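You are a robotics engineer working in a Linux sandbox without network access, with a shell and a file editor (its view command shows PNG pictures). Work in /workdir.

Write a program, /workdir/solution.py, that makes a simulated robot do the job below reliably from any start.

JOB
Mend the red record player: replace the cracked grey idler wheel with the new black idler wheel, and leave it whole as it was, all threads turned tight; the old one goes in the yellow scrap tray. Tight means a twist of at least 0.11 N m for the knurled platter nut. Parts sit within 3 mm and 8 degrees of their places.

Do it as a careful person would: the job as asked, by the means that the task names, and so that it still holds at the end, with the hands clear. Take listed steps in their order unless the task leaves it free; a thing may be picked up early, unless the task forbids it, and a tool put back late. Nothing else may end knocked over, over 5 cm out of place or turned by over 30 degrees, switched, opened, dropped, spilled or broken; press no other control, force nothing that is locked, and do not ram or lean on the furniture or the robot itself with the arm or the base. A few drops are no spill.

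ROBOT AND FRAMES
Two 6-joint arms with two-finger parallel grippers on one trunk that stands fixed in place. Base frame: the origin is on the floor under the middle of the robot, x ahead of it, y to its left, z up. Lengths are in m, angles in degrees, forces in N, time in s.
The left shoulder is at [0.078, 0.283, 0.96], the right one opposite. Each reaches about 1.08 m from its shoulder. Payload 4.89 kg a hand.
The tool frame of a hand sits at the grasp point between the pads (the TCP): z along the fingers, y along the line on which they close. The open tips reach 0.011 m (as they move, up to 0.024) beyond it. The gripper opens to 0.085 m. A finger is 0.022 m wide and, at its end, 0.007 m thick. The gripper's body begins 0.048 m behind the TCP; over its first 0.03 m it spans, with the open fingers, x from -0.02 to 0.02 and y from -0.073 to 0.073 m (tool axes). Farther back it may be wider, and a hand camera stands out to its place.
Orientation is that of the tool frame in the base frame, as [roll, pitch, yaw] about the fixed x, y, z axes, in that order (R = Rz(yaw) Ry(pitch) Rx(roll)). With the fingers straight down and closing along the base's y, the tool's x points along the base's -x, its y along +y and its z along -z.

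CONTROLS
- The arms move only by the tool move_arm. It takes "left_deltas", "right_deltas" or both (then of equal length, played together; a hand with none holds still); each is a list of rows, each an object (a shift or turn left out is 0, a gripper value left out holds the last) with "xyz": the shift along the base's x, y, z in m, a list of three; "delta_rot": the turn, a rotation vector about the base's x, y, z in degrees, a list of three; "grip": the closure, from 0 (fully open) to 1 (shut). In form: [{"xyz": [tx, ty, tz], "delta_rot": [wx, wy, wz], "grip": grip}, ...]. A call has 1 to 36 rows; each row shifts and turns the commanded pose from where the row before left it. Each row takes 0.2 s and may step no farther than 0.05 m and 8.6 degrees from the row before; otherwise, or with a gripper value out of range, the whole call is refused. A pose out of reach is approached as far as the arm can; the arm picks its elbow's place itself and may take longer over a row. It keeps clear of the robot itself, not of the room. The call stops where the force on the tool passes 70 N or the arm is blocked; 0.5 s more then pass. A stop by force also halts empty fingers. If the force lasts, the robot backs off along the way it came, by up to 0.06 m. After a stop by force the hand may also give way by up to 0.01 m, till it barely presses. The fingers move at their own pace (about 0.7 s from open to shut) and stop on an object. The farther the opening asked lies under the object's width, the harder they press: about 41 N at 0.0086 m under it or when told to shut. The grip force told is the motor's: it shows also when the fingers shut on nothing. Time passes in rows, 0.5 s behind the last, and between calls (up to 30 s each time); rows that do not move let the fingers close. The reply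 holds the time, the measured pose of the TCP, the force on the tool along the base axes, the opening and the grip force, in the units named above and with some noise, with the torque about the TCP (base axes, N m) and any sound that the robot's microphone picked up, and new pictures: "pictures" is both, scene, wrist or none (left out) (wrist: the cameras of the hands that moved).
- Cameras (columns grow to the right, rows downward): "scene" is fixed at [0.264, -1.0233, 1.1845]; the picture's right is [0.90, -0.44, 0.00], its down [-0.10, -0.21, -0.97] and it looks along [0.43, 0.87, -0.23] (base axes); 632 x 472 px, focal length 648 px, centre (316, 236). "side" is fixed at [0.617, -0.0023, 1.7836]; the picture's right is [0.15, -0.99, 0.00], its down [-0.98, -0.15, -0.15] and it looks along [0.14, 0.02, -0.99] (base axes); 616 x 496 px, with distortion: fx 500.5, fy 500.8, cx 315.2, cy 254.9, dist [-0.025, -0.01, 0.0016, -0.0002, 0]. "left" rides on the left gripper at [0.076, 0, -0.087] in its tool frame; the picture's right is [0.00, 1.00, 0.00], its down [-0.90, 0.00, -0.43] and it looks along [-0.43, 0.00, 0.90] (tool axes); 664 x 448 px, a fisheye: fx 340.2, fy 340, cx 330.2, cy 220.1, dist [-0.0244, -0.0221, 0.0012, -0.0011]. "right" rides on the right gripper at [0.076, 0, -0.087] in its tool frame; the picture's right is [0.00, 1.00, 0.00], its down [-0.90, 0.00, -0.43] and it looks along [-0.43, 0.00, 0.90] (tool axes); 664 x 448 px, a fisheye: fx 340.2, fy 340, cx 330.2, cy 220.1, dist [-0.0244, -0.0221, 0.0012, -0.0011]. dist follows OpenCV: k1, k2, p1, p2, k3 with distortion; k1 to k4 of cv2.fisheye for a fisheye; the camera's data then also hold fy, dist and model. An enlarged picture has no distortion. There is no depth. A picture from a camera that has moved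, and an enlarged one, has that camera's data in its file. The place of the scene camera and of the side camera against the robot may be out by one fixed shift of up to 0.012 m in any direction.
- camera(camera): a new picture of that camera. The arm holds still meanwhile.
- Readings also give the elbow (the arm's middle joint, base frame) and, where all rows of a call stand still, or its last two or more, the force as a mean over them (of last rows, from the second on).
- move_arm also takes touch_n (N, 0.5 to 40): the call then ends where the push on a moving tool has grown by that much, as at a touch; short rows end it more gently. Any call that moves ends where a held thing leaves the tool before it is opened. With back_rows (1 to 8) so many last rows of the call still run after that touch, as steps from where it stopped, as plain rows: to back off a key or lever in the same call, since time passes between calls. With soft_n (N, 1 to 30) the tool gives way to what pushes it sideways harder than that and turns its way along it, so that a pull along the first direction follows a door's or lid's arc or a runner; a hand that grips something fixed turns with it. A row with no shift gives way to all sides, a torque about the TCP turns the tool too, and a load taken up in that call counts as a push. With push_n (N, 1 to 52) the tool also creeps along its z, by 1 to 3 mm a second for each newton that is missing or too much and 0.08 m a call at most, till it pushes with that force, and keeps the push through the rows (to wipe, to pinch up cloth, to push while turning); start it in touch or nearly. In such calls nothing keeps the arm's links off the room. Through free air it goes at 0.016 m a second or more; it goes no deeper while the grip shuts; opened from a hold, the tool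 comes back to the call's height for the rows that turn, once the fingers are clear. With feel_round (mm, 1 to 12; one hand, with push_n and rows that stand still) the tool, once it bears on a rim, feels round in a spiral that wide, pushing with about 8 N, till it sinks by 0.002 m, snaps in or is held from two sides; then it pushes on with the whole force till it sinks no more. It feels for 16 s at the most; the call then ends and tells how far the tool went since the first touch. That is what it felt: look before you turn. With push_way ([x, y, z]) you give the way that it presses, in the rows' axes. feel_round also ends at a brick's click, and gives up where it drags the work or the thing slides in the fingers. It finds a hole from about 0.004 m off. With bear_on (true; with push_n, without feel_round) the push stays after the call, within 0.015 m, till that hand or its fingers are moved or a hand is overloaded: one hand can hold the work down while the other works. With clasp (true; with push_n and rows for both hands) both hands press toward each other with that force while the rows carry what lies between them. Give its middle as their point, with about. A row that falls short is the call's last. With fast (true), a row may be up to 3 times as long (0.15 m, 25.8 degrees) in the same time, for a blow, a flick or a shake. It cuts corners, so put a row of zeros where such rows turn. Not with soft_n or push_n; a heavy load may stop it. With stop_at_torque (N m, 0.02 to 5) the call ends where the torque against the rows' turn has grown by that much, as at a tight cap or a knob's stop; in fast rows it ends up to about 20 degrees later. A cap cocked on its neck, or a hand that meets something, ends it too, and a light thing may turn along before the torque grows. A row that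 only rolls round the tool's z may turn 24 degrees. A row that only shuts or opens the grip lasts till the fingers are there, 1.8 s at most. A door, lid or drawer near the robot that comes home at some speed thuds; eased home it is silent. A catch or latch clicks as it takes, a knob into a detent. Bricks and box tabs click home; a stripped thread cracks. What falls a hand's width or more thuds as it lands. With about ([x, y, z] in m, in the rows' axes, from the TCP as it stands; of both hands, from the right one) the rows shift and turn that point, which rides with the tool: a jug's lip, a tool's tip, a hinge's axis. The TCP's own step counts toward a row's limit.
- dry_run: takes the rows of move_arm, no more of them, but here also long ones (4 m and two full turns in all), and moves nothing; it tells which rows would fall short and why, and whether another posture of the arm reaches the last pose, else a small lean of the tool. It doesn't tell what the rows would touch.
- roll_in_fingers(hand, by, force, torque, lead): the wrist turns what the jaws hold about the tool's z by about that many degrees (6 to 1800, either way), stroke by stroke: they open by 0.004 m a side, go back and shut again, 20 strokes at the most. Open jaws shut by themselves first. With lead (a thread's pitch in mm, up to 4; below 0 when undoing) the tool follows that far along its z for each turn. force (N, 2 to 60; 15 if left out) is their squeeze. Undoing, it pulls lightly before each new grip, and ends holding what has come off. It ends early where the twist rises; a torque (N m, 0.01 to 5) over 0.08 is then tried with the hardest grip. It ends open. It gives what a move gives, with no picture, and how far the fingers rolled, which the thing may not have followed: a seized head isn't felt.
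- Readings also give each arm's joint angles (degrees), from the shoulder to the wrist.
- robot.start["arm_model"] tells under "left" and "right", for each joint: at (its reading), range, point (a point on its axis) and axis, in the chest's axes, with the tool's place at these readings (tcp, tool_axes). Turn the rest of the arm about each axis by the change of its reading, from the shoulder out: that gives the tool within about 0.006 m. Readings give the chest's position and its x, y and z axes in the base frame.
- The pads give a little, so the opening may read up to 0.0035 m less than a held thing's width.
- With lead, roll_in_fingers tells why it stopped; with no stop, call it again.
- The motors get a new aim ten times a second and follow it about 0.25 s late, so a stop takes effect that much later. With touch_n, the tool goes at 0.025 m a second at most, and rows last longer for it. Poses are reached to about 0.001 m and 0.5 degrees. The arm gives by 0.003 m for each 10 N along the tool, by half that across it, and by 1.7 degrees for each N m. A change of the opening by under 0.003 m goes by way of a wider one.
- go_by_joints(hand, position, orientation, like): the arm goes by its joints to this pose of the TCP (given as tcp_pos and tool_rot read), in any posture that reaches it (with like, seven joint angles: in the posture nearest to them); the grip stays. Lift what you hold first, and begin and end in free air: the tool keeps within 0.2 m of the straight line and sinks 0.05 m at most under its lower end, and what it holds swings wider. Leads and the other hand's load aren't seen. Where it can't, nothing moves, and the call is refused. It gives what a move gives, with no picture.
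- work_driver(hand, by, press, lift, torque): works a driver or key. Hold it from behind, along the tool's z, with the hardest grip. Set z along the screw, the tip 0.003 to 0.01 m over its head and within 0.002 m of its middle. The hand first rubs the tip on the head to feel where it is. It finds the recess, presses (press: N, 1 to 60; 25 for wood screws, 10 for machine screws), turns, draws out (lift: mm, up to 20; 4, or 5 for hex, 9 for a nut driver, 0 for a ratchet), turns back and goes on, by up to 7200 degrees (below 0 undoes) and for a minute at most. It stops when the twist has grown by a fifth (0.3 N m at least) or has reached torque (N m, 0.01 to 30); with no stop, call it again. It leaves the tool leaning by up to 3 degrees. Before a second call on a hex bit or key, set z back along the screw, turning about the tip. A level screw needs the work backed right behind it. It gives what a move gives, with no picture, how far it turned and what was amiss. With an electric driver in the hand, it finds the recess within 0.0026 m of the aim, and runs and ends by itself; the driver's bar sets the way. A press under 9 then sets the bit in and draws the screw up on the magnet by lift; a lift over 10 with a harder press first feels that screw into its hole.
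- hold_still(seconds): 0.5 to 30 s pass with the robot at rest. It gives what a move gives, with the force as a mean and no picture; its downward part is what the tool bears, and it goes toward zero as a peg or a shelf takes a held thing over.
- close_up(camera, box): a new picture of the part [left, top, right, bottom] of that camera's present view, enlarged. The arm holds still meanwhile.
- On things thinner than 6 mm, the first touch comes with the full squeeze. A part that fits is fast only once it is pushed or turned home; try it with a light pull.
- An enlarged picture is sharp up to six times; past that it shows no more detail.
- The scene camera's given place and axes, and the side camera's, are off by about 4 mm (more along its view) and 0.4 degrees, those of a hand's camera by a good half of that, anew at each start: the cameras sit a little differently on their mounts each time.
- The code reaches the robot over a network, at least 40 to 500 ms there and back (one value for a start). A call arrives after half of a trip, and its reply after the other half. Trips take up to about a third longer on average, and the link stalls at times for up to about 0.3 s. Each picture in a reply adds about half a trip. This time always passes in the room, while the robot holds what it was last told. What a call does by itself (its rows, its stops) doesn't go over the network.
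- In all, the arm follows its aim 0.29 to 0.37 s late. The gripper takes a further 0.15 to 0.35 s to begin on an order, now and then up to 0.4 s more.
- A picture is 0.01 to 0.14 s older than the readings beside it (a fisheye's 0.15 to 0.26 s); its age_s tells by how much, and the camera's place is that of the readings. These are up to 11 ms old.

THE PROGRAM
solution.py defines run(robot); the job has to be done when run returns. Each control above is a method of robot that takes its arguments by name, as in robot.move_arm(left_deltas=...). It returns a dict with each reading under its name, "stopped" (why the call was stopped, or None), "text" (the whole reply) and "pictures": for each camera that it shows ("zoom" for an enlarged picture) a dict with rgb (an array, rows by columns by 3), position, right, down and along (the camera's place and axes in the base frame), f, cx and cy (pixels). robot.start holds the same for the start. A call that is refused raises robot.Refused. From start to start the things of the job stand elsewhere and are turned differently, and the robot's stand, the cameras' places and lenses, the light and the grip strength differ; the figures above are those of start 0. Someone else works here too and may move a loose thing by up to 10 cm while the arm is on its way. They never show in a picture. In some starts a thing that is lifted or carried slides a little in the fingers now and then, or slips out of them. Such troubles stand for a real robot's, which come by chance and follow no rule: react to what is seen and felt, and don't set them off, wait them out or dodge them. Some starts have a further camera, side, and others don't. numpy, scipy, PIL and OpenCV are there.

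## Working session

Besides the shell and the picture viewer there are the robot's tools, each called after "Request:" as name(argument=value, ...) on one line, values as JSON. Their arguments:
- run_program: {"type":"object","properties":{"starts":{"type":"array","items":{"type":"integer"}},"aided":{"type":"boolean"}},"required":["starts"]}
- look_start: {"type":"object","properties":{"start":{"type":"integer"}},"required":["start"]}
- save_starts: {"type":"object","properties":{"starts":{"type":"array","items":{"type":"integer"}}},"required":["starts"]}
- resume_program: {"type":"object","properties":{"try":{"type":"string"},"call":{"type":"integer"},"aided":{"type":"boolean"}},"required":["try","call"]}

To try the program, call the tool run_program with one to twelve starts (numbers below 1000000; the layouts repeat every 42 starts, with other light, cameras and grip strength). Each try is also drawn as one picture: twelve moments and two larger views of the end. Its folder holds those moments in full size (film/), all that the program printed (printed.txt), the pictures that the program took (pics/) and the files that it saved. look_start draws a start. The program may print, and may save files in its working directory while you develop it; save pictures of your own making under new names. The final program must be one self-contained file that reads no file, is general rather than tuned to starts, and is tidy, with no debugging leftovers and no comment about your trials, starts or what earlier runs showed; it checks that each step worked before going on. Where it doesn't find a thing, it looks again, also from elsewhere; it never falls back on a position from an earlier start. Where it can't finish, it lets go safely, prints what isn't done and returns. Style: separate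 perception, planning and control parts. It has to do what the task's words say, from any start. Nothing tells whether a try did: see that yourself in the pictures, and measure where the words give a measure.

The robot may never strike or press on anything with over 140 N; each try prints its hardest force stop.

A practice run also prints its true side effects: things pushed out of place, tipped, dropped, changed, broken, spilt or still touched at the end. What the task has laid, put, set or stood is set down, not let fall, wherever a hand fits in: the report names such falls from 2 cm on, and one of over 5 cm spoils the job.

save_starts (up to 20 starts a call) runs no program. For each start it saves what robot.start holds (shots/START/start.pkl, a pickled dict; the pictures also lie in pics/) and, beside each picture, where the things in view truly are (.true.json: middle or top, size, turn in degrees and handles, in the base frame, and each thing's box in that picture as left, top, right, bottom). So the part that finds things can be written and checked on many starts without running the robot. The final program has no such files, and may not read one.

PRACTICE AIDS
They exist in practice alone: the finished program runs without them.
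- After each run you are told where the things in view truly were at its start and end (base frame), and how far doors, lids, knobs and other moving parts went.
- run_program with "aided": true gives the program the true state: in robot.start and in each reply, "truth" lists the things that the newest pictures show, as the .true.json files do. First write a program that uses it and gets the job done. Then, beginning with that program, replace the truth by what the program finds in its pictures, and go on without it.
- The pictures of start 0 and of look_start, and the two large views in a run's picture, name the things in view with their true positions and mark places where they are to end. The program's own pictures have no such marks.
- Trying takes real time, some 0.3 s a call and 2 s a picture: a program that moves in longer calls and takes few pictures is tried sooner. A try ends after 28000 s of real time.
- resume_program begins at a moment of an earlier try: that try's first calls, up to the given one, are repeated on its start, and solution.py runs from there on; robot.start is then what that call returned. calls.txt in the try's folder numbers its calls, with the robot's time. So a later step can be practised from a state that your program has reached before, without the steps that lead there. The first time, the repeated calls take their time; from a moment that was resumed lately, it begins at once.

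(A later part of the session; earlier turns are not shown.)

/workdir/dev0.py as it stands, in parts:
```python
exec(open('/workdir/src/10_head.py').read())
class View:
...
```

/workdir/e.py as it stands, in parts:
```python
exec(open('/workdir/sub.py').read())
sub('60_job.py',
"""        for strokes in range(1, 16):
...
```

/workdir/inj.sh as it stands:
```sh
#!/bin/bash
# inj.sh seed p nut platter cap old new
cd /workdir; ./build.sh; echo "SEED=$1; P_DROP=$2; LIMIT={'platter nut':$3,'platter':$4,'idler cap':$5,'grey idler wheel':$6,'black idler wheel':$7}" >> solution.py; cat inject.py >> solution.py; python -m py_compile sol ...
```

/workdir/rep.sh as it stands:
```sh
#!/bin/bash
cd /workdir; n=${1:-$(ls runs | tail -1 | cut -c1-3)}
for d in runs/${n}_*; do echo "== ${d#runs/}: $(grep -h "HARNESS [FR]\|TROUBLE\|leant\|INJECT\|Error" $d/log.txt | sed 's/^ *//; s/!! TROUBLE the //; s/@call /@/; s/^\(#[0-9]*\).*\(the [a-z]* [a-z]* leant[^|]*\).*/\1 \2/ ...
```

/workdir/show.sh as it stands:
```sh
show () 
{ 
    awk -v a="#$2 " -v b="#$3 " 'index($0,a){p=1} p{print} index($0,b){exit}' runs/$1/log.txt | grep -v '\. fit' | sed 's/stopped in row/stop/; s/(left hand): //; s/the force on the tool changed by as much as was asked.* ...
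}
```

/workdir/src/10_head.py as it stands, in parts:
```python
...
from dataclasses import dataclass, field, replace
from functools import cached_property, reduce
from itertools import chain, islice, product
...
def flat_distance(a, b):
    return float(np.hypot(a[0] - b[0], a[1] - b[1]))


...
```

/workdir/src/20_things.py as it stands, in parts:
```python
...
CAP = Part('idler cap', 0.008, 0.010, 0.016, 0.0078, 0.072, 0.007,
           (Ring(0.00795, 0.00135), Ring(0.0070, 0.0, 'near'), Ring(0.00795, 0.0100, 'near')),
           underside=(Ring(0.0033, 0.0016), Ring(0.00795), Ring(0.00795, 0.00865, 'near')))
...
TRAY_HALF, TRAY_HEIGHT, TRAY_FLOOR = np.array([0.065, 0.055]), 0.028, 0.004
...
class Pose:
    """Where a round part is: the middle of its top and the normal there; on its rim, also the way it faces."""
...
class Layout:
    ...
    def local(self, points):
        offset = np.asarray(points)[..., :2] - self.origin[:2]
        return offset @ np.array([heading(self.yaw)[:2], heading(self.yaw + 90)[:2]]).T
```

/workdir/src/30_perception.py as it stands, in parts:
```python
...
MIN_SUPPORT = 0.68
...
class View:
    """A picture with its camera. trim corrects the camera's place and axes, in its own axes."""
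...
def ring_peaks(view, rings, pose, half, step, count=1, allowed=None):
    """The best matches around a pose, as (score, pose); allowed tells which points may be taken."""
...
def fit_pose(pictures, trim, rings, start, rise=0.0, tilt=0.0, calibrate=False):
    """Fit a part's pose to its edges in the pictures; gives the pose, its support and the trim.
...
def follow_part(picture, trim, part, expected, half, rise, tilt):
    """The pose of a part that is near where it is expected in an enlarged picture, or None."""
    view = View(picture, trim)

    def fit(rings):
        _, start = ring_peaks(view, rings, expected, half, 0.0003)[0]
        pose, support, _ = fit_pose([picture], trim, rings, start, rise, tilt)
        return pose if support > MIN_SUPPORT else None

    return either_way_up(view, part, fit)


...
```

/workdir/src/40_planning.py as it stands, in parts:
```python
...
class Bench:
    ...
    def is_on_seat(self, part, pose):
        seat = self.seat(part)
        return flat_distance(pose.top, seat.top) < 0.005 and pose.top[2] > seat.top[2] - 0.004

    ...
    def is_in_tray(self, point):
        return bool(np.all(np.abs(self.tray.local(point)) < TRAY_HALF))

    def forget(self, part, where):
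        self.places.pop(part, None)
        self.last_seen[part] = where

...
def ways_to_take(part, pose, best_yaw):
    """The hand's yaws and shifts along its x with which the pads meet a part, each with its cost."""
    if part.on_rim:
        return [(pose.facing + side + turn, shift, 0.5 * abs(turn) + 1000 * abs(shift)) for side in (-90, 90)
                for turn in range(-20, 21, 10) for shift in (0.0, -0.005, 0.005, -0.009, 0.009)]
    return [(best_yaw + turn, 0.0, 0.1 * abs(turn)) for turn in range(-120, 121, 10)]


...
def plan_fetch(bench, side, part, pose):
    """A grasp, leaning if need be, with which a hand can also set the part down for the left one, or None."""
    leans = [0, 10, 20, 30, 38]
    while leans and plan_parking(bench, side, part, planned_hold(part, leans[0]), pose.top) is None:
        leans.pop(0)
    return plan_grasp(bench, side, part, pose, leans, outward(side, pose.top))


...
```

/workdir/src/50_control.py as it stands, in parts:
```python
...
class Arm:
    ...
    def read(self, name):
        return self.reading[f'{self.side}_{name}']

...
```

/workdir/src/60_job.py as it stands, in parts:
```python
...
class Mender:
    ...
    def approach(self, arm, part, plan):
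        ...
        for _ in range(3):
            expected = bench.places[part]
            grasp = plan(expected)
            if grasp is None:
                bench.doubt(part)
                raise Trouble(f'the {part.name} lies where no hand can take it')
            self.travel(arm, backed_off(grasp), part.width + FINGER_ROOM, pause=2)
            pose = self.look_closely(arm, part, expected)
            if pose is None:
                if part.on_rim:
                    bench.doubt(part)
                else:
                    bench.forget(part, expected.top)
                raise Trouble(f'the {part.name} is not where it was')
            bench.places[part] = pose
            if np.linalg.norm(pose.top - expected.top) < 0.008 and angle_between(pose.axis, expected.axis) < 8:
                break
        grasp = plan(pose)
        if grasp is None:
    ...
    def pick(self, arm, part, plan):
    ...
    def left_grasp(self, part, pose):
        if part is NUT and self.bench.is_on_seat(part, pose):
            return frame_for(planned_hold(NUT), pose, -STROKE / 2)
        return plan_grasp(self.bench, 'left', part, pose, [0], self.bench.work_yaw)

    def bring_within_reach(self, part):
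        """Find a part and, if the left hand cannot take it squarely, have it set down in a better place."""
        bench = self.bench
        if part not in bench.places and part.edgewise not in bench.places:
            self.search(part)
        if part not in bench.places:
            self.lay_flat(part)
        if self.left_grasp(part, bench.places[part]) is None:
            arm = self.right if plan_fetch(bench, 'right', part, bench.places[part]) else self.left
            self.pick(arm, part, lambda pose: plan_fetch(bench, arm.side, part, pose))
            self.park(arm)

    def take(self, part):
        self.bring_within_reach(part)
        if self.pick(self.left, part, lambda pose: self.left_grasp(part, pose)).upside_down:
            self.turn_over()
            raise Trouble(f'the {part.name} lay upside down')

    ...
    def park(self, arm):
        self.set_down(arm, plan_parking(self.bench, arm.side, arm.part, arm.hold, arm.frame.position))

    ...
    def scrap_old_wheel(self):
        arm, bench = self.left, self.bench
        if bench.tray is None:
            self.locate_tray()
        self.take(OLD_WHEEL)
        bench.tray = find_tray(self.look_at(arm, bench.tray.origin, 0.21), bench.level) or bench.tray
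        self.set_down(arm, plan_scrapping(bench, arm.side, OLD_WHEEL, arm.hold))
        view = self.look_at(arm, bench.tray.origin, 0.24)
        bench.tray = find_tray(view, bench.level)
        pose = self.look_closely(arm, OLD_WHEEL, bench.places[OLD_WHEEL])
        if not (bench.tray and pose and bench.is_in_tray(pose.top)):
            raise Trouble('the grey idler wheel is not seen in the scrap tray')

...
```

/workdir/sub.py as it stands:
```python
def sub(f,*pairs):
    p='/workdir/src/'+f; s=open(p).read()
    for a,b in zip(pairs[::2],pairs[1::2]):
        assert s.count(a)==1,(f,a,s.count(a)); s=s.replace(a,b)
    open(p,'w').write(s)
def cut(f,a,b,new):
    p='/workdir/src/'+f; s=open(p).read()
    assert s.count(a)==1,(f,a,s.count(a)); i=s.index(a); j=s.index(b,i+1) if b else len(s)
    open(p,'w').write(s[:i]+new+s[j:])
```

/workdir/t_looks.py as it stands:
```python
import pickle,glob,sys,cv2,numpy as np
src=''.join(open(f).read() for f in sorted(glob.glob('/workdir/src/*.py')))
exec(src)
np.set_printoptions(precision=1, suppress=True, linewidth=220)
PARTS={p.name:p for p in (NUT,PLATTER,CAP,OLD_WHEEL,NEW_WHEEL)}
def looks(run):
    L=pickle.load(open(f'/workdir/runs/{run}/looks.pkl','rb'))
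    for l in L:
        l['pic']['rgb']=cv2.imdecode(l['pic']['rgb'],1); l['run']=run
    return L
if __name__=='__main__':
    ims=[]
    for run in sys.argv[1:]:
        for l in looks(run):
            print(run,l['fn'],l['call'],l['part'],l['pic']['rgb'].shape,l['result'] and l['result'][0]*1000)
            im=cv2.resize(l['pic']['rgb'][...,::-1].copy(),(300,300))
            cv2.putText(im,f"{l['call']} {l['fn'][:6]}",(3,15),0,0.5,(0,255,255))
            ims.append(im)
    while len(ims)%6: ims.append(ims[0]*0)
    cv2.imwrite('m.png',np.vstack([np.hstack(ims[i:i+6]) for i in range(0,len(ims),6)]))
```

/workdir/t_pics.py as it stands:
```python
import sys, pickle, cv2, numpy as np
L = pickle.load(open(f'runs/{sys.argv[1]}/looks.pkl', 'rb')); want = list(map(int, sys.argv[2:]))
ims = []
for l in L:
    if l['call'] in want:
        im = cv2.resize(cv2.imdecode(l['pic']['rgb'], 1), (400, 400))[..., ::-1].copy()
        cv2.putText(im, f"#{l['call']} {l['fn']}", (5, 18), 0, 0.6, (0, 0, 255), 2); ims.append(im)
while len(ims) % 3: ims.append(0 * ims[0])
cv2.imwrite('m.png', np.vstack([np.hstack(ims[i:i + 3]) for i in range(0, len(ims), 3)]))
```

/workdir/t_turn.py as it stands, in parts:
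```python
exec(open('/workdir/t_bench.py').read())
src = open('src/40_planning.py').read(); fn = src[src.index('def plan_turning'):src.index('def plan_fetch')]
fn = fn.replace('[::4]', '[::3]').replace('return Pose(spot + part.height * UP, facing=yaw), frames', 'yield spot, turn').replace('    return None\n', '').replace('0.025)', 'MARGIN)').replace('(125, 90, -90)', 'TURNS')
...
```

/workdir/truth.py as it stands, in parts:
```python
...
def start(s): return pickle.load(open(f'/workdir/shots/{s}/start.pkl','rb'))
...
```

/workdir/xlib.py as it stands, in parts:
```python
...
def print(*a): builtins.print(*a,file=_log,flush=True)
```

```bash
cd /workdir && python - <<'EOF'
exec(open('/workdir/sub.py').read())
sub('30_perception.py',
"""        pose, support, _ = fit_pose([picture], trim, rings, start, rise, tilt)
        return pose if support > MIN_SUPPORT else None
""",
"""        fits = fit_pose([picture], trim, rings, start, rise, tilt), fit_pose([picture], trim, rings, Pose(start.top), rise)
        good = [(support - min(0.01 * pose.tilt, 0.12), pose) for pose, support, _ in fits if support > MIN_SUPPORT]
        return max(good, key=lambda match: match[0])[1] if good else None
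""",
"""    \"\"\"The pose of a part that is near where it is expected in an enlarged picture, or None.\"\"\"
    view = View(picture, trim)

    def fit(rings):
""",
"""    \"\"\"The pose of a part near where it is expected in an enlarged picture, flat if in doubt; or None.\"\"\"
    view = View(picture, trim)

    def fit(rings):
""")
sub('30_perception.py', """        fits = fit_pose([picture], trim, rings, start, rise, tilt), fit_pose([picture], trim, rings, Pose(start.top), rise)
""", """        fits = [fit_pose([picture], trim, rings, pose, rise, play) for pose, play in ((start, tilt), (Pose(start.top), 0))]
""")
EOF
cat > t_flat2.py <<'EOF'
from t_looks import *
import collections
n = collections.Counter()
for p in sorted(sum((glob.glob(f'runs/{n}_*/looks.pkl') for n in sys.argv[1:]), [])):
    run = p.split('/')[1]
    for l in looks(run):
        if l['fn'] == 'follow_part' and l['args'][2] > 0:
            part = PARTS[l['part']]; exp = Pose(*l['expected']); old = l['result'] and Pose(*l['result'])
            if old and old.tilt < 2.5 and part is not CAP: continue
            r = follow_part(l['pic'], l['trim'], part, exp, *l['args']); n[part.name] += 1
            if bool(r) == bool(old) and (not r or max(old.tilt, r.tilt) < 2.5): continue
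            T = [x for x in l['truth'] or [] if 'centre' in x and np.hypot(*(np.array(x['centre']) - exp.top)[:2]) < 0.025 and x['name'].split()[-1] == l['part'].split()[-1]]
            h = T and T[0].get('foot_top_z')
            print(run, l['call'], l['part'], 'exp %.0f' % exp.tilt, 'was', old and round(old.tilt), 'now', r and round(r.tilt), 'extra height', h and round((h[1] - h[0] - part.height) * 1000), flush=True)
print(n)
EOF
python t_flat2.py 030 033 034 037 038 044 045
```

```text
030_start1 111 platter exp 19 was 18 now 18 extra height 53
030_start1 124 platter exp 18 was 18 now 18 extra height 53
030_start1 157 grey idler wheel exp 40 was 39 now 39 extra height 33
030_start1 171 black idler wheel exp 14 was 13 now 13 extra height 14
030_start13 158 black idler wheel exp 24 was 24 now 24 extra height 25
030_start16 170 black idler wheel exp 19 was 20 now 20 extra height 18
030_start20 181 grey idler wheel exp 40 was 40 now 40 extra height 32
030_start20 187 grey idler wheel exp 40 was 41 now 41 extra height 32
030_start20 191 grey idler wheel exp 41 was 40 now 40 extra height 32
030_start20 254 black idler wheel exp 50 was 51 now 51 extra height 43
030_start25 145 black idler wheel exp 20 was 20 now 20 extra height 18
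030_start25 208 platter exp 18 was 19 now 19 extra height 53
030_start3 142 idler cap exp 7 was 9 now 0 extra height 0
030_start3 221 platter exp 26 was 26 now 26 extra height 74
030_start31 122 platter exp 22 was 21 now 21 extra height 60
030_start7 108 platter exp 21 was 21 now 21 extra height 59
030_start7 214 grey idler wheel exp 22 was 21 now 21 extra height 20
030_start7 242 black idler wheel exp 31 was 30 now 30 extra height 31
030_start9 96 platter exp 18 was 18 now 18 extra height 54
030_start9 119 idler cap exp 13 was 10 now 0 extra height 0
030_start9 211 idler cap exp 12 was 10 now 0 extra height 0
033_start52 26 black idler wheel exp 14 was 13 now 13 extra height 12
037_start1013 26 black idler wheel exp 22 was 22 now 22 extra height 18
037_start1014 26 black idler wheel exp 20 was 20 now 20 extra height 15
037_start1015 131 idler cap exp 0 was 5 now 0 extra height 0
037_start1016 95 idler cap exp 0 was 9 now 0 extra height 0
037_start1016 97 idler cap exp 9 was 9 now 9 extra height 0
037_start1016 137 idler cap exp 0 was 10 now 0 extra height 0
037_start1016 139 idler cap exp 10 was 9 now 0 extra height 0
037_start1033 196 idler cap exp 13 was 11 now 11 extra height 0
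038_start2018 122 idler cap exp 0 was 9 now 0 extra height 0
038_start2018 124 idler cap exp 9 was 10 now 9 extra height 0
038_start2021 26 black idler wheel exp 22 was 22 now 22 extra height 18
038_start2022 26 black idler wheel exp 20 was 21 now 21 extra height 15
038_start2022 162 black idler wheel exp 0 was 6 now 6 extra height 6
038_start2022 320 black idler wheel exp 6 was 6 now 6 extra height 6
038_start2022 409 black idler wheel exp 6 was 6 now 6 extra height 6
038_start2025 94 platter exp 17 was 19 now 19 extra height 55
038_start2026 27 black idler wheel exp 14 was 14 now 14 extra height 12
044_start2031 387 platter exp 33 was 33 now 33 extra height 108
044_start2032 147 black idler wheel exp 5 was 5 now 5 extra height 6
044_start2039 188 idler cap exp 8 was 9 now 9 extra height 0
044_start2039 190 idler cap exp 9 was 10 now 0 extra height 0
045_start2041 157 idler cap exp 0 was 7 now 0 extra height 0
045_start2041 162 idler cap exp 7 was 9 now 9 extra height 0
045_start2058 153 idler cap exp 0 was 9 now 0 extra height 0
045_start2058 158 idler cap exp 9 was 9 now 9 extra height 0
045_start2058 185 idler cap exp 0 was 6 now 0 extra height 0
Counter({'idler cap': 299, 'black idler wheel': 29, 'platter': 13, 'grey idler wheel': 6, 'platter nut': 5})
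```

```bash
cd /workdir && python - <<'EOF'
exec(open('/workdir/sub.py').read())
sub('30_perception.py',
"""        _, start = ring_peaks(view, rings, expected, half, 0.0003)[0]
        fits = [fit_pose([picture], trim, rings, pose, rise, play) for pose, play in ((start, tilt), (Pose(start.top), 0))]
""", """        fits = [fit_pose([picture], trim, rings, ring_peaks(view, rings, guess, half, 0.0003)[0][1], rise, play)
                for guess, play in ((expected, tilt), (Pose(expected.top), 0.0))]
""")
sub('40_planning.py',
"""    return [(best_yaw + turn, 0.0, 0.1 * abs(turn)) for turn in range(-120, 121, 10)]
""",
"""    return [(best_yaw + turn, shift, 0.1 * abs(turn) + 4000 * abs(shift)) for turn in range(-120, 121, 10)
            for shift in (0.0, -0.006, 0.006)]
""",
"""    def forget(self, part, where):""",
"""    def crowding(self, part):
        \"\"\"The other loose parts that leave no room for a finger beside this one.\"\"\"
        return [other for other, pose in self.places.items()
                if other is not part and not self.is_on_seat(other, pose) and not self.is_in_tray(pose.top)
                and flat_distance(pose.top, self.places[part].top) < other.radius + part.radius + 0.018]

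    def forget(self, part, where):""",
"""        return bool(np.all(np.abs(self.tray.local(point)) < TRAY_HALF))""",
"""        return self.tray is not None and bool(np.all(np.abs(self.tray.local(point)) < TRAY_HALF))""")
sub('60_job.py',
"""        if self.left_grasp(part, bench.places[part]) is None:
            arm = self.right if""",
"""        for other in bench.crowding(part):
            if self.left_grasp(part, bench.places[part]) is None:
                self.pick(self.left, other, partial(self.left_grasp, other))
                self.park(self.left)
        if self.left_grasp(part, bench.places[part]) is None:
            arm = self.right if""",
"lambda pose: self.left_grasp(part, pose)).upside_down", "partial(self.left_grasp, part)).upside_down",
"lambda pose: plan_fetch(bench, arm.side, part, pose))", "partial(plan_fetch, bench, arm.side, part))",
"if not (bench.tray and pose and bench.is_in_tray(pose.top)):", "if not (pose and bench.is_in_tray(pose.top)):")
sub('10_head.py', "from functools import cached_property, reduce", "from functools import cached_property, partial, reduce")
EOF
./build.sh; python t_flat2.py 037 038 044 045 | grep cap; . ./show.sh; show 044_start2032 133 156 200
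```

```text
unused: [] long lines: [] lines 1669
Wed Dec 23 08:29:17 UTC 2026
037_start1015 131 idler cap exp 0 was 5 now 0 extra height 0
037_start1016 95 idler cap exp 0 was 9 now 0 extra height 0
037_start1016 97 idler cap exp 9 was 9 now 0 extra height 0
037_start1016 137 idler cap exp 0 was 10 now 0 extra height 0
037_start1016 139 idler cap exp 10 was 9 now 0 extra height 0
037_start1033 196 idler cap exp 13 was 11 now 0 extra height 0
038_start2018 122 idler cap exp 0 was 9 now 0 extra height 0
038_start2018 124 idler cap exp 9 was 10 now 0 extra height 0
044_start2039 188 idler cap exp 8 was 9 now 9 extra height 0
044_start2039 190 idler cap exp 9 was 10 now 0 extra height 0
045_start2041 157 idler cap exp 0 was 7 now 0 extra height 0
045_start2041 162 idler cap exp 7 was 9 now 0 extra height 0
045_start2058 153 idler cap exp 0 was 9 now 0 extra height 0
045_start2058 158 idler cap exp 9 was 9 now 0 extra height 0
045_start2058 185 idler cap exp 0 was 6 now 0 extra height 0
Counter({'idler cap': 184, 'black idler wheel': 18, 'platter': 6, 'platter nut': 4})
  #133 t354 l 5 {'push_n': 10.0, 'feel_round': 4.0} F[796.4 197.2 812.8] y-30 t1 f [-0.8, 0.4, 0.5] tz 0.02 gap 44.2 stop 5 it sank and bears again, or is held from two sides; the comm the left tool w
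  #134 t356 l 11 {'touch_n': 4.0} F[796.4 197.3 812.8] y-30 t0 f [-0.3, 0.2, 1.1] tz 0.0 gap 44.2 stop 3 F c 
  #135 t366 l 5 {'push_n': 10.0, 'feel_round': 4.0} F[785.9 200.9 812. ] y-29 t1 f [2.5, -5.7, 8.3] tz 0.1 gap 44.2  the left tool went since the first touch: [-0.0106, 0.0035, -0.0007]
  #136 t369 l 10 {'touch_n': 4.0} F[784.8 202.1 801.9] y-29 t0 f [1.9, -0.9, 1.1] tz 0.05 gap 43.5 stop 9 F c 
 > confirm_seated black idler wheel
  #137 t370 l 1  F[784.4 203.  801.7] y-29 t0 f [0.1, -0.1, -0.1] tz -0.01 gap 57.4  
  #138 t372 l 4  F[784.5 202.9 837.4] y-29 t0 f [0.1, -0.4, -0.4] tz -0.03 gap 57.4  
  > look_closely left black idler wheel P[800.9 196.1 790.7] t0.0
   #139 close_up {'camera': 'left', 'box': [259, 199, 410, 350]}
      T black idler wheel [0.785, 0.203, 0.785] [0.777, 0.792]
   = follow_part None
  !! TROUBLE the black idler wheel is not seen on its seat @call 139
> recover
 > free_hands
  #140 t375 l 2  F[784.1 201.5 856.9] y-29 t0 f [0.6, -0.9, 0.2] tz 0.02 gap 57.4  
 > follow_player
  > look_at left [857.1 211.5 729.7] 0.3
   #141 t378 l 8  F[873.2 208.9 935.8] y-15 t0 f [0.9, -1.0, -0.5] tz 0.0 gap 85.2  
   #142 camera {'camera': 'left'}
  = look_at .
  = find_player_again L[865.9 205.5 834.7] y-121.1
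  > note_player L[865.9 205.5 834.7] y-121.1
> put_on black idler wheel
 > take black idler wheel
  > bring_within_reach black idler wheel
   > search black idler wheel
    > look_at left [800.9 196.1 729.7] 0.3
     #143 t384 l 7  F[817.6 192.2 938. ] y-17 t0 f [-0.8, -0.4, 0.3] tz -0.03 gap 85.2  
     #144 camera {'camera': 'left'}
    = look_at .
    > identify left . black idler wheel [0.7432, 0.7897] []
     = spot_candidates [P[783.6 202.1 789.7] t0.0, P[879.6 412.1 789.7] t0.0, P[706.7 111.7 743.2] t0.0]
     #145 close_up {'camera': 'left', 'box': [277, 72, 383, 178]}
        T black idler wheel [0.785, 0.203, 0.785] [0.777, 0.792]
     = recognise_part P[784.4 202.7 789.4] t5.0
    = identify P[784.4 202.7 789.4] t5.0
  > pick left black idler wheel .
   > approach left black idler wheel .
    #146 t390 l 8  F[780.5 205.6 838.3] y-31 t5 f [-0.1, 0.3, 0.4] tz -0.05 gap 58.7  
    > look_closely left black idler wheel P[784.2 202.8 790.7] t5.0
     #147 close_up {'camera': 'left', 'box': [249, 163, 408, 323]}
        T black idler wheel [0.785, 0.203, 0.785] [0.777, 0.792]
     = follow_part P[784.9 202.5 789.2] t5.3
    = look_closely P[784.1 203.  790.7] t5.3
    #148 t393 l 4  F[781.1 204.5 816.2] y-31 t5 f [-0.4, 0.0, -0.1] tz -0.01 gap 58.7  
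    #149 t395 l 5 {'touch_n': 4.0} F[782.6 203.4 804.1] y-31 t5 f [-0.3, -0.2, 0.8] tz -0.03 gap 58.7  
   = approach P[784.1 203.  790.7] t5.3
   #150 t398 l 2  F[782.5 203.3 804.1] y-31 t5 f [0.0, -0.6, -0.3] tz 0.0 gap 44.1  
  = pick P[784.1 203.  790.7] t5.3
 > lower_onto_post -31.07 0.0035
  #151 t400 l 6  F[806.7 191.  831.6] y-31 t0 f [1.0, 0.4, 0.4] tz -0.03 gap 44.1  
  > check_hold left
   #152 close_up {'camera': 'left', 'box': [239, 195, 424, 380]}
      T black idler wheel [0.807, 0.191, 0.812] [0.807, 0.817]
   = find_held_part P[807.6 190.6 816.2] t0.2
  #153 t403 l 2  F[807.  191.2 827.4] y-31 t0 f [-0.3, 0.2, -0.2] tz 0.0 gap 44.1  
  #154 t405 l 19 {'touch_n': 4.0} F[808.2 191.8 821.2] y-31 t0 f [1.4, 0.6, 0.3] tz 0.01 gap 44.1 stop 6 F c 
  #155 t407 l 15 {'touch_n': 4.0} F[808.3 192.  821. ] y-31 t0 f [0.3, 0.4, 0.5] tz -0.03 gap 44.1 stop 4 F c 
  #156 t411 l 5 {'push_n': 10.0, 'feel_round': 4.0} F[809.  192.5 806.4] y-31 t0 f [1.4, -1.3, 1.6] tz -0.01 gap 44.1 stop 5 it sank and bears again, or is held from two sides; the comm the left tool 
```

```bash
cd /workdir && python - <<'EOF'
exec(open('/workdir/sub.py').read())
sub('60_job.py',
"""            if pose is None:
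                if part.on_rim:
""",
"""            if pose is None or bench.is_on_seat(part, expected) and not bench.is_on_seat(part, pose):
                if part.on_rim:
""")
EOF
cp -r src src_bak046; ./inj.sh 46 0.3 1 1 1 1 1
```

```text
unused: [] long lines: [] lines 1669
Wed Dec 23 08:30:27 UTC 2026
```

Request:
run_program(starts=[2062,2063,2064,2065,2066,2067,2068,2069,2070,2071,2072,2073], aided=true)

```text
start 2062: the program ran to its end; ended at 622 s after 291 calls; force stops 0; side effects: none; picture: runs/046_start2062/film.png
truly, at the start (base frame, m): red record player middle [0.891, 0.138, 0.78], turned -78.0 degrees; black idler wheel middle [0.9, -0.249, 0.743], turned 135.0 degrees; record platter middle [0.885, 0.17, 0.802], turned -78.0 degrees; knurled platter nut middle [0.885, 0.17, 0.828], turned -78.0 degrees; player scrap top [0.756, -0.15, 0.734], turned -104.0 degrees; yellow scrap tray middle [0.756, -0.15, 0.744], turned -104.0 degrees
truly, at the end (base frame, m): red record player middle [0.891, 0.139, 0.78], turned -78.0 degrees; black idler wheel middle [0.853, 0.121, 0.787], turned -124.0 degrees; record platter middle [0.884, 0.17, 0.802], turned -78.0 degrees; white idler cap middle [0.853, 0.121, 0.797], turned -80.0 degrees; knurled platter nut middle [0.885, 0.17, 0.828], turned 97.0 degrees; cracked grey idler wheel middle [0.758, -0.152, 0.738], turned -180.0 degrees; player scrap top [0.756, -0.149, 0.734], turned -104.0 degrees; yellow scrap tray middle [0.756, -0.149, 0.744], turned -104.0 degrees

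start 2063: the program ran to its end; ended at 511 s after 225 calls; force stops 0; side effects: none; picture: runs/046_start2063/film.png
truly, at the start (base frame, m): red record player middle [0.818, 0.167, 0.78], turned -80.0 degrees; black idler wheel middle [0.956, -0.163, 0.742], turned -101.0 degrees; record platter middle [0.812, 0.199, 0.802], turned -80.0 degrees; knurled platter nut middle [0.812, 0.199, 0.828], turned -80.0 degrees; player scrap top [0.732, -0.154, 0.734], turned -111.0 degrees; yellow scrap tray middle [0.732, -0.154, 0.744], turned -111.0 degrees
truly, at the end (base frame, m): red record player middle [0.818, 0.167, 0.78], turned -80.0 degrees; black idler wheel middle [0.779, 0.151, 0.787], turned -85.0 degrees; record platter middle [0.812, 0.198, 0.802], turned -81.0 degrees; white idler cap middle [0.779, 0.151, 0.797], turned -80.0 degrees; knurled platter nut middle [0.812, 0.199, 0.828], turned 71.0 degrees; cracked grey idler wheel middle [0.735, -0.157, 0.738], turned -131.0 degrees; player scrap top [0.732, -0.154, 0.734], turned -111.0 degrees; yellow scrap tray middle [0.732, -0.154, 0.744], turned -111.0 degrees

start 2064: the program ran to its end; ended at 647 s after 265 calls; force stops 0; side effects: none; picture: runs/046_start2064/film.png
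truly, at the start (base frame, m): red record player middle [0.825, 0.13, 0.78], turned -51.0 degrees; black idler wheel middle [0.837, -0.239, 0.742], turned 81.0 degrees; record platter middle [0.805, 0.155, 0.802], turned -51.0 degrees; knurled platter nut middle [0.805, 0.155, 0.828], turned -51.0 degrees; player scrap top [0.693, -0.197, 0.734], turned -108.0 degrees; yellow scrap tray middle [0.693, -0.197, 0.744], turned -108.0 degrees; new spares board middle [0.905, -0.197, 0.734], turned -99.0 degrees
truly, at the end (base frame, m): red record player middle [0.825, 0.13, 0.78], turned -51.0 degrees; black idler wheel middle [0.799, 0.097, 0.787], turned 91.0 degrees; record platter middle [0.804, 0.155, 0.802], turned -50.0 degrees; knurled platter nut middle [0.805, 0.155, 0.828], turned 33.0 degrees; cracked grey idler wheel middle [0.696, -0.201, 0.738], turned -134.0 degrees; player scrap top [0.693, -0.198, 0.734], turned -108.0 degrees; yellow scrap tray middle [0.693, -0.198, 0.744], turned -108.0 degrees

start 2065: the program ran to its end; ended at 1445 s after 655 calls; force stops 0; side effects: none; picture: runs/046_start2065/film.png
truly, at the start (base frame, m): red record player middle [0.851, 0.225, 0.78], turned -110.0 degrees; black idler wheel middle [0.901, -0.147, 0.743], turned 121.0 degrees; record platter middle [0.862, 0.255, 0.802], turned -110.0 degrees; knurled platter nut middle [0.862, 0.255, 0.828], turned -110.0 degrees; player scrap top [0.749, -0.105, 0.734], turned -108.0 degrees; yellow scrap tray middle [0.749, -0.105, 0.744], turned -108.0 degrees
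truly, at the end (base frame, m): red record player middle [0.851, 0.225, 0.78], turned -110.0 degrees; black idler wheel middle [0.809, 0.231, 0.787], turned 130.0 degrees; record platter middle [0.859, 0.492, 0.748], turned -110.0 degrees; white idler cap middle [0.789, 0.095, 0.735], turned -108.0 degrees; knurled platter nut middle [0.93, 0.396, 0.736], turned -128.0 degrees; cracked grey idler wheel middle [0.752, -0.108, 0.738], turned -114.0 degrees; player scrap top [0.75, -0.105, 0.734], turned -108.0 degrees
truly, parts that move: brown mailing carton back bottom flap turns from 90 (shut) to 0 (open) degrees: 0 at the start, 0 to 0 on the way, 0 at the end; brown mailing carton right bottom flap turns from 90 (shut) to 0 (open) degrees: -0 at the start, -0 to -0 on the way, -0 at the end
Stopped: the idler cap lies where no hand can take it. Not done: press on the idler cap; put on the platter; start the platter nut on its thread; turn the platter nut tight.

start 2066: the program ran to its end; ended at 595 s after 265 calls; force stops 0; side effects: none; picture: runs/046_start2066/film.png
truly, at the start (base frame, m): red record player middle [0.839, 0.129, 0.78], turned -54.0 degrees; black idler wheel middle [0.917, -0.126, 0.743], turned -112.0 degrees; record platter middle [0.82, 0.155, 0.802], turned -54.0 degrees; knurled platter nut middle [0.82, 0.155, 0.828], turned -54.0 degrees; player scrap top [0.75, -0.155, 0.734], turned -102.0 degrees; yellow scrap tray middle [0.75, -0.155, 0.744], turned -102.0 degrees
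truly, at the end (base frame, m): red record player middle [0.839, 0.129, 0.78], turned -54.0 degrees; black idler wheel middle [0.811, 0.097, 0.787], turned -99.0 degrees; record platter middle [0.82, 0.155, 0.802], turned -54.0 degrees; knurled platter nut middle [0.82, 0.155, 0.828], turned -178.0 degrees; cracked grey idler wheel middle [0.755, -0.158, 0.738], turned -151.0 degrees; player scrap top [0.75, -0.155, 0.734], turned -102.0 degrees; yellow scrap tray middle [0.75, -0.155, 0.744], turned -102.0 degrees

start 2067: the program ran to its end; ended at 539 s after 225 calls; force stops 0; side effects: none; picture: runs/046_start2067/film.png
truly, at the start (base frame, m): red record player middle [0.809, 0.158, 0.78], turned -124.0 degrees; black idler wheel middle [0.855, -0.193, 0.743], turned -100.0 degrees; record platter middle [0.827, 0.184, 0.802], turned -124.0 degrees; knurled platter nut middle [0.827, 0.184, 0.828], turned -124.0 degrees; player scrap top [0.708, -0.129, 0.734], turned -117.0 degrees; yellow scrap tray middle [0.708, -0.129, 0.744], turned -117.0 degrees
truly, at the end (base frame, m): red record player middle [0.809, 0.158, 0.78], turned -124.0 degrees; black idler wheel middle [0.769, 0.173, 0.787], turned -100.0 degrees; record platter middle [0.827, 0.184, 0.802], turned -124.0 degrees; knurled platter nut middle [0.827, 0.184, 0.828], turned 73.0 degrees; cracked grey idler wheel middle [0.71, -0.131, 0.738], turned -130.0 degrees; player scrap top [0.708, -0.129, 0.734], turned -117.0 degrees; yellow scrap tray middle [0.708, -0.129, 0.744], turned -117.0 degrees

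start 2068: the program ran to its end; ended at 584 s after 250 calls; force stops 0; side effects: none; picture: runs/046_start2068/film.png
truly, at the start (base frame, m): red record player middle [0.876, 0.135, 0.78], turned -128.0 degrees; black idler wheel middle [1.015, -0.152, 0.74], turned -88.0 degrees; record platter middle [0.895, 0.16, 0.802], turned -128.0 degrees; knurled platter nut middle [0.895, 0.16, 0.828], turned -128.0 degrees; player scrap top [0.785, -0.147, 0.734], turned -70.0 degrees; yellow scrap tray middle [0.785, -0.147, 0.744], turned -70.0 degrees
truly, at the end (base frame, m): red record player middle [0.876, 0.135, 0.78], turned -128.0 degrees; black idler wheel middle [0.838, 0.153, 0.787], turned -49.0 degrees; record platter middle [0.896, 0.161, 0.802], turned -128.0 degrees; white idler cap middle [0.837, 0.153, 0.797], turned -128.0 degrees; knurled platter nut middle [0.895, 0.16, 0.828], turned 109.0 degrees; cracked grey idler wheel middle [0.789, -0.15, 0.738], turned -128.0 degrees; player scrap top [0.785, -0.147, 0.734], turned -70.0 degrees; yellow scrap tray middle [0.785, -0.147, 0.744], turned -70.0 degrees

start 2069: the program ran to its end; ended at 577 s after 226 calls; force stops 0; side effects: none; picture: runs/046_start2069/film.png
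truly, at the start (base frame, m): red record player middle [0.859, 0.159, 0.78], turned -67.0 degrees; black idler wheel middle [0.934, -0.06, 0.743], turned 40.0 degrees; record platter middle [0.846, 0.188, 0.802], turned -67.0 degrees; knurled platter nut middle [0.846, 0.188, 0.828], turned -67.0 degrees; player scrap top [0.756, -0.144, 0.734], turned -89.0 degrees; yellow scrap tray middle [0.756, -0.144, 0.744], turned -89.0 degrees
truly, at the end (base frame, m): red record player middle [0.859, 0.159, 0.78], turned -67.0 degrees; black idler wheel middle [0.824, 0.133, 0.787], turned 45.0 degrees; record platter middle [0.846, 0.188, 0.802], turned -66.0 degrees; white idler cap middle [0.824, 0.133, 0.797], turned -66.0 degrees; knurled platter nut middle [0.846, 0.188, 0.828], turned 137.0 degrees; cracked grey idler wheel middle [0.757, -0.147, 0.738], turned -131.0 degrees; player scrap top [0.756, -0.144, 0.734], turned -89.0 degrees; yellow scrap tray middle [0.756, -0.144, 0.744], turned -89.0 degrees

start 2070: the program ran to its end; ended at 664 s after 309 calls; force stops 0; side effects: none; picture: runs/046_start2070/film.png
truly, at the start (base frame, m): red record player middle [0.797, 0.117, 0.78], turned -72.0 degrees; black idler wheel middle [0.928, -0.092, 0.734], turned 10.0 degrees; record platter middle [0.787, 0.147, 0.802], turned -72.0 degrees; knurled platter nut middle [0.787, 0.147, 0.828], turned -72.0 degrees; player scrap top [0.704, -0.202, 0.734], turned -64.0 degrees; yellow scrap tray middle [0.704, -0.202, 0.744], turned -64.0 degrees; new spares board middle [0.915, -0.241, 0.734], turned -111.0 degrees
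truly, at the end (base frame, m): red record player middle [0.797, 0.117, 0.78], turned -72.0 degrees; black idler wheel middle [0.76, 0.095, 0.787], turned 10.0 degrees; record platter middle [0.787, 0.147, 0.802], turned -71.0 degrees; knurled platter nut middle [0.787, 0.147, 0.828], turned 153.0 degrees; cracked grey idler wheel middle [0.706, -0.205, 0.738], turned -73.0 degrees; player scrap top [0.704, -0.202, 0.734], turned -64.0 degrees; yellow scrap tray middle [0.704, -0.202, 0.744], turned -64.0 degrees

start 2071: the program ran to its end; ended at 533 s after 247 calls; force stops 0; side effects: none; picture: runs/046_start2071/film.png
truly, at the start (base frame, m): red record player middle [0.829, 0.147, 0.78], turned -44.0 degrees; black idler wheel middle [0.998, -0.153, 0.734], turned -66.0 degrees; record platter middle [0.806, 0.169, 0.802], turned -44.0 degrees; knurled platter nut middle [0.806, 0.169, 0.828], turned -44.0 degrees; player scrap top [0.738, -0.171, 0.734], turned -113.0 degrees; yellow scrap tray middle [0.738, -0.171, 0.744], turned -113.0 degrees
truly, at the end (base frame, m): red record player middle [0.829, 0.147, 0.78], turned -44.0 degrees; black idler wheel middle [0.807, 0.111, 0.787], turned -53.0 degrees; record platter middle [0.806, 0.169, 0.802], turned -43.0 degrees; white idler cap middle [0.807, 0.111, 0.797], turned -44.0 degrees; knurled platter nut middle [0.806, 0.169, 0.828], turned 107.0 degrees; cracked grey idler wheel middle [0.741, -0.174, 0.738], turned -131.0 degrees; player scrap top [0.738, -0.171, 0.734], turned -113.0 degrees; yellow scrap tray middle [0.738, -0.171, 0.744], turned -113.0 degrees

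start 2072: the program ran to its end; ended at 687 s after 302 calls; force stops 0; side effects: none; picture: runs/046_start2072/film.png
truly, at the start (base frame, m): red record player middle [0.841, 0.204, 0.78], turned -62.0 degrees; black idler wheel middle [0.857, -0.056, 0.743], turned 129.0 degrees; record platter middle [0.826, 0.233, 0.802], turned -62.0 degrees; knurled platter nut middle [0.826, 0.233, 0.828], turned -62.0 degrees; player scrap top [0.695, -0.067, 0.734], turned -97.0 degrees; yellow scrap tray middle [0.695, -0.067, 0.744], turned -97.0 degrees; new spares board middle [0.88, -0.108, 0.734], turned -105.0 degrees
truly, at the end (base frame, m): red record player middle [0.841, 0.204, 0.78], turned -62.0 degrees; black idler wheel middle [0.809, 0.176, 0.787], turned 133.0 degrees; record platter middle [0.826, 0.232, 0.802], turned -62.0 degrees; knurled platter nut middle [0.826, 0.232, 0.828], turned 143.0 degrees; cracked grey idler wheel middle [0.696, -0.069, 0.738], turned -161.0 degrees; player scrap top [0.695, -0.067, 0.734], turned -97.0 degrees

start 2073: the program ran to its end; ended at 583 s after 274 calls; force stops 0; side effects: none; picture: runs/046_start2073/film.png
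truly, at the start (base frame, m): red record player middle [0.871, 0.155, 0.78], turned -121.0 degrees; black idler wheel middle [0.948, -0.126, 0.743], turned 60.0 degrees; record platter middle [0.887, 0.182, 0.802], turned -121.0 degrees; knurled platter nut middle [0.887, 0.182, 0.828], turned -121.0 degrees; player scrap top [0.765, -0.189, 0.734], turned -102.0 degrees; yellow scrap tray middle [0.765, -0.189, 0.744], turned -102.0 degrees
truly, at the end (base frame, m): red record player middle [0.871, 0.155, 0.78], turned -121.0 degrees; black idler wheel middle [0.831, 0.168, 0.787], turned 68.0 degrees; record platter middle [0.887, 0.183, 0.802], turned -148.0 degrees; white idler cap middle [0.83, 0.168, 0.797], turned -120.0 degrees; knurled platter nut middle [0.887, 0.182, 0.828], turned 53.0 degrees; cracked grey idler wheel middle [0.771, -0.193, 0.738], turned -138.0 degrees; player scrap top [0.765, -0.189, 0.734], turned -102.0 degrees; yellow scrap tray middle [0.765, -0.189, 0.744], turned -102.0 degrees
```

```bash
cd /workdir; ./rep.sh 046 | cut -c1-700; . ./show.sh; n=$(grep "TROUBLE" runs/046_start2065/log.txt | grep -m1 "cap" | sed 's/.*call //'); show 046_start2065 $((n-5)) $((n+22)) 200
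```

```text
== 046_start2062: [platter nut];platter nut slipped out of the fingers @80;[grey idler wheel];grey idler wheel slipped out of the fingers @127;black idler wheel is not where it was @152;[black idler wheel];black idler wheel slipped out of the fingers @168;[idler cap];idler cap slipped out of the fingers @199;
== 046_start2063: [black idler wheel];black idler wheel slipped out of the fingers @124;
== 046_start2064: [platter];platter slipped out of the fingers @152;[platter nut];platter nut slipped out of the fingers @178;platter nut lay upside down @207;
== 046_start2065: platter slipped out of the fingers @87;[grey idler wheel];grey idler wheel slipped out of the fingers @123;[black idler wheel];black idler wheel slipped out of the fingers @154;[idler cap];idler cap slipped out of the fingers @188;idler cap lies where no hand can take it @213;idler cap lies where no hand can take it @260;idler cap lies where no hand can take it @330;idler cap lies where no hand can take it @353;idler cap lies where no hand can take it @401;idler cap is not where it was @451;idler cap lies where no hand can take it @491;idler cap lies where no hand can take it @534;idler cap lies where no hand can take it @573;idler cap lies where no hand can take it @614;id
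== 046_start2066: [grey idler wheel];grey idler wheel slipped out of the fingers @112;[platter];platter slipped out of the fingers @173;[platter nut];platter nut slipped out of the fingers @201;
== 046_start2067: [platter nut];platter nut slipped out of the fingers @162;
== 046_start2068: black idler wheel is not where it was @26;[platter nut];platter nut slipped out of the fingers @90;[platter];platter slipped out of the fingers @174;
== 046_start2069: [platter nut];platter nut slipped out of the fingers @80;
== 046_start2070: [platter];platter slipped out of the fingers @90;idler cap is not where it was @107;[idler cap];idler cap slipped out of the fingers @122;idler cap is not where it was @131;[grey idler wheel];grey idler wheel slipped out of the fingers @156;[black idler wheel];black idler wheel slipped out of the fingers @187;[platter nut];platter nut slipped out of the fingers @246;
== 046_start2071: [black idler wheel];black idler wheel slipped out of the fingers @32;[platter];platter slipped out of the fingers @107;
== 046_start2072: [idler cap];idler cap slipped out of the fingers @100;idler cap is not where it was @111;[grey idler wheel];grey idler wheel slipped out of the fingers @139;[platter nut];platter nut slipped out of the fingers @156;platter slipped out of the fingers @209;platter nut slipped out of the fingers @236;
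== 046_start2073: [platter nut];platter nut slipped out of the fingers @80;[idler cap];idler cap slipped out of the fingers @115;[platter];platter slipped out of the fingers @186;
    #183 t406 l 4  F[783.8  38.8 767.9] y-20 t0 f [-0.4, 0.0, -0.2] tz 0.03 gap 30.0  
    #184 t408 l 5 {'touch_n': 4.0} F[783.7  37.9 756.5] y-20 t0 f [1.2, -0.8, -0.7] tz 0.01 gap 30.0  
   = approach P[784.1  38.5 739.6] t0.0
   #185 t410 l 2  F[783.7  37.9 756.2] y-20 t0 f [0.4, 0.5, -0.1] tz 0.01 gap 16.0  
  = pick P[784.1  38.5 739.6] t0.0
 > lower_onto_post -20.33 0.0035
  #186 t413 l 12  F[796.  146.9 867.6] y-20 t0 f [-0.2, 0.0, 0.2] tz 0.01 gap 28.1  heard: thud
  INJECT idler cap P[796.2 146.7 851. ] t0.3
  #187 camera {'camera': 'scene'}
     LANDED white idler cap [0.789, 0.095, 0.735] [0.73, 0.74]
  #188 t415 l 1  F[795.9 146.6 867.4] y-20 t0 f [-0.3, -0.4, 0.2] tz -0.03 gap 0.0  
  !! TROUBLE the idler cap slipped out of the fingers @call 188
> recover
 > free_hands
  #189 t416 l 1  F[795.9 146.6 867.4] y-20 t0 f [0.5, -0.7, 0.4] tz -0.01 gap 14.0  
  #190 t418 l 2  F[797.1 146.3 885.8] y-20 t0 f [-0.2, -0.1, -1.1] tz -0.01 gap 14.0  
 > follow_player
  > look_at left [861.8 254.4 729.6] 0.3
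   #191 t420 l 8  F[879.6 250.6 936.6] y-12 t0 f [0.8, 0.0, -0.2] tz 0.03 gap 85.2  
   #192 camera {'camera': 'left'}
  = look_at .
  = find_player_again L[861.4 253.2 834.6] y-110.1
  > note_player L[861.4 253.2 834.6] y-110.1
> put_on idler cap
 > take idler cap
  > bring_within_reach idler cap
   > search idler cap
    > look_at left [796.  146.5 729.6] 0.3
     #193 t427 l 8  F[811.6 143.4 938.7] y-20 t0 f [0.0, 0.5, -0.5] tz -0.02 gap 85.2  
     #194 camera {'camera': 'left'}
    = look_at .
    > identify left . idler cap [0.7441, 0.7906] []
     = spot_candidates [P[787.6  92.3 744.1] t0.0, P[902.6  -9.7 744.1] t0.0, P[718.6 139.3 744.1] t0.0]
     #195 close_up {'camera': 'left', 'box': [236, 123, 296, 183]}
        T white idler cap [0.789, 0.095, 0.735] [0.73, 0.74]
     = recognise_part None
     #196 close_up {'camera': 'left', 'box': [196, 257, 256, 317]}
     = recognise_part None
     #197 close_up {'camera': 'left', 'box': [257, 28, 317, 88]}
     = recognise_part None
    #198 close_up {'camera': 'left', 'box': [296, 106, 361, 171]}
    > look_at left [720.  200.  729.6] 0.3
     #199 t437 l 7  F[737.8 195.2 935.7] y-19 t0 f [0.2, 0.4, 0.2] tz 0.03 gap 85.2  
     #200 camera {'camera': 'left'}
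    = look_at .
    > identify left . idler cap [0.7441, 0.7906] [[., P[796.  146.5 737.6] t0.0], [., P[787.6  92.3 744.1] t0.0], [., P[902.6  -9.7 744.1] t0.0]]
     = spot_candidates [P[786.2  92.9 744.1] t0.0, P[729.2 131.9 744.1] t0.0, P[962.2 -92.1 744.1] t0.0]
     #201 close_up {'camera': 'left', 'box': [215, 209, 275, 269]}
        T white idler cap [0.789, 0.095, 0.735] [0.73, 0.74]
     = recognise_part None
     #202 close_up {'camera': 'left', 'box': [228, 142, 288, 202]}
     = recognise_part None
     #203 close_up {'camera': 'left', 'box': [159, 345, 219, 405]}
     = recognise_part None
    #204 close_up {'camera': 'left', 'box': [271, 199, 331, 259]}
    > look_at left [950.  200.  729.6] 0.3
     #205 t447 l 10  F[931.  206.  933.8] y-14 t10 f [-0.7, 0.3, 0.3] tz 0.0 gap 85.2  
     #206 camera {'camera': 'left'}
    = look_at .
    > identify left . idler cap [0.7441, 0.7906] [[., P[796.  146.5 737.6] t0.0], [., P[796.  146.5 737.6] t0.0], [., P[787.6  92.3 744.1] t0.0]]
     = spot_candidates [P[907.2  -7.  744.1] t0.0, P[915.2  82.  744.1] t0.0, P[999.2 315.  744.1] t0.0]
     #207 close_up {'camera': 'left', 'box': [85, 131, 145, 191]}
     = recognise_part None
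     #208 close_up {'camera': 'left', 'box': [159, 111, 219, 171]}
     = recognise_part None
     #209 close_up {'camera': 'left', 'box': [435, 138, 495, 198]}
     = recognise_part None
    > look_at right [720.    0.  729.6] 0.3
     #210 t458 l 13  F[581.2 480.  981. ] y0 t0 f [-0.1, -0.2, -1.2] tz -0.01 gap 85.2  
```

```bash
cd /workdir && grep -n "= recognise_part P" runs/046_start2065/log.txt | tail -12; python t_pics.py 046_start2065 195 201 212 213; cat t_wall.py | head -30
```

```text
348:     = recognise_part P[791.1  15.8 746. ] t15.5
444:     = recognise_part P[855.6 -15.1 738.1] t1.0
723:     = recognise_part P[789.6  93.5 740.8] t1.3
1167:     = recognise_part P[789.   92.4 742.1] t0.1
2061:     = recognise_part P[789.4  93.6 740.7] t0.9
2506:     = recognise_part P[788.7  91.8 742.5] t0.2
2950:     = recognise_part P[789.8  94.3 738.7] t10.4
3283:     = recognise_part P[788.7  92.  742.4] t0.3
3621:     = recognise_part P[789.1  92.  740.8] t9.9
3954:     = recognise_part P[788.8  92.2 742. ] t0.2
4308:     = recognise_part P[788.8  92.  742.2] t0.2
4646:     = recognise_part P[788.8  91.8 742.5] t0.2
exec(open('t_wrist.py').read().split("print('hit'")[0])
import time
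for d in sorted(glob.glob('runs/02[123]_*'),key=lambda d:int(d.split('start')[1])%42):
    b=Bench(); out=[]
    for f in sorted(glob.glob(d+'/pics/0[01]*t.json')):
        j=json.load(open(f)); j['rgb']=cv2.imread(f[:-4]+'png')[...,::-1]; b.add_bare(bare_bench(View(j),b.grid)); out.append(b.corner)
    log=open(d+'/log.txt').read()
    hub=np.array([float(x) for x in re.findall(r'spot_candidates \[P\[\s*(\S+)\s+(\S+)\s+(82\S+?)\s*\]',log)[0]])/1000
    yaw=float(re.findall(r'find_player_yaw (\S+)',log)[0]); b.player=Layout(hub,yaw)
    views=[plan_view(b,s,at_height(p,.73),.34) is not None for s,p in SURVEY]
    n=sum(plan_view(b,'left' if t[1]>0 else 'right',t,.3) is not None for t in plan_search(b,hub))
    b.places.update({p:b.seat(p) for p in (NUT,PLATTER,CAP,OLD_WHEEL)})
    sp=b.free_spots(PLATTER,0.107,hub); ok=[q for q in sp if all(reaches(b,'left',frame_for(planned_hold(PLATTER),Pose(at_height(q,z)),b.work_yaw),0.02) for z in (0.767,0.847))]
    pl=plan_parking(b,'left',PLATTER,planned_hold(PLATTER),hub); b.platter_spot=pl.position; print(len(sp),len(ok),end=' ')
    pk=[plan_parking(b,'left',p,planned_hold(p),hub) for p in (NUT,CAP)]; print(all(pk),end=' ')
    t0=time.time(); tu=[(plan_turning(b,p,hub) or [None])[0] for p in (NUT,CAP)]
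    print(d[9:],out[-1],all(views),n,pl.position,[t and t.top[:2] for t in tu],round(time.time()-t0,1))
```

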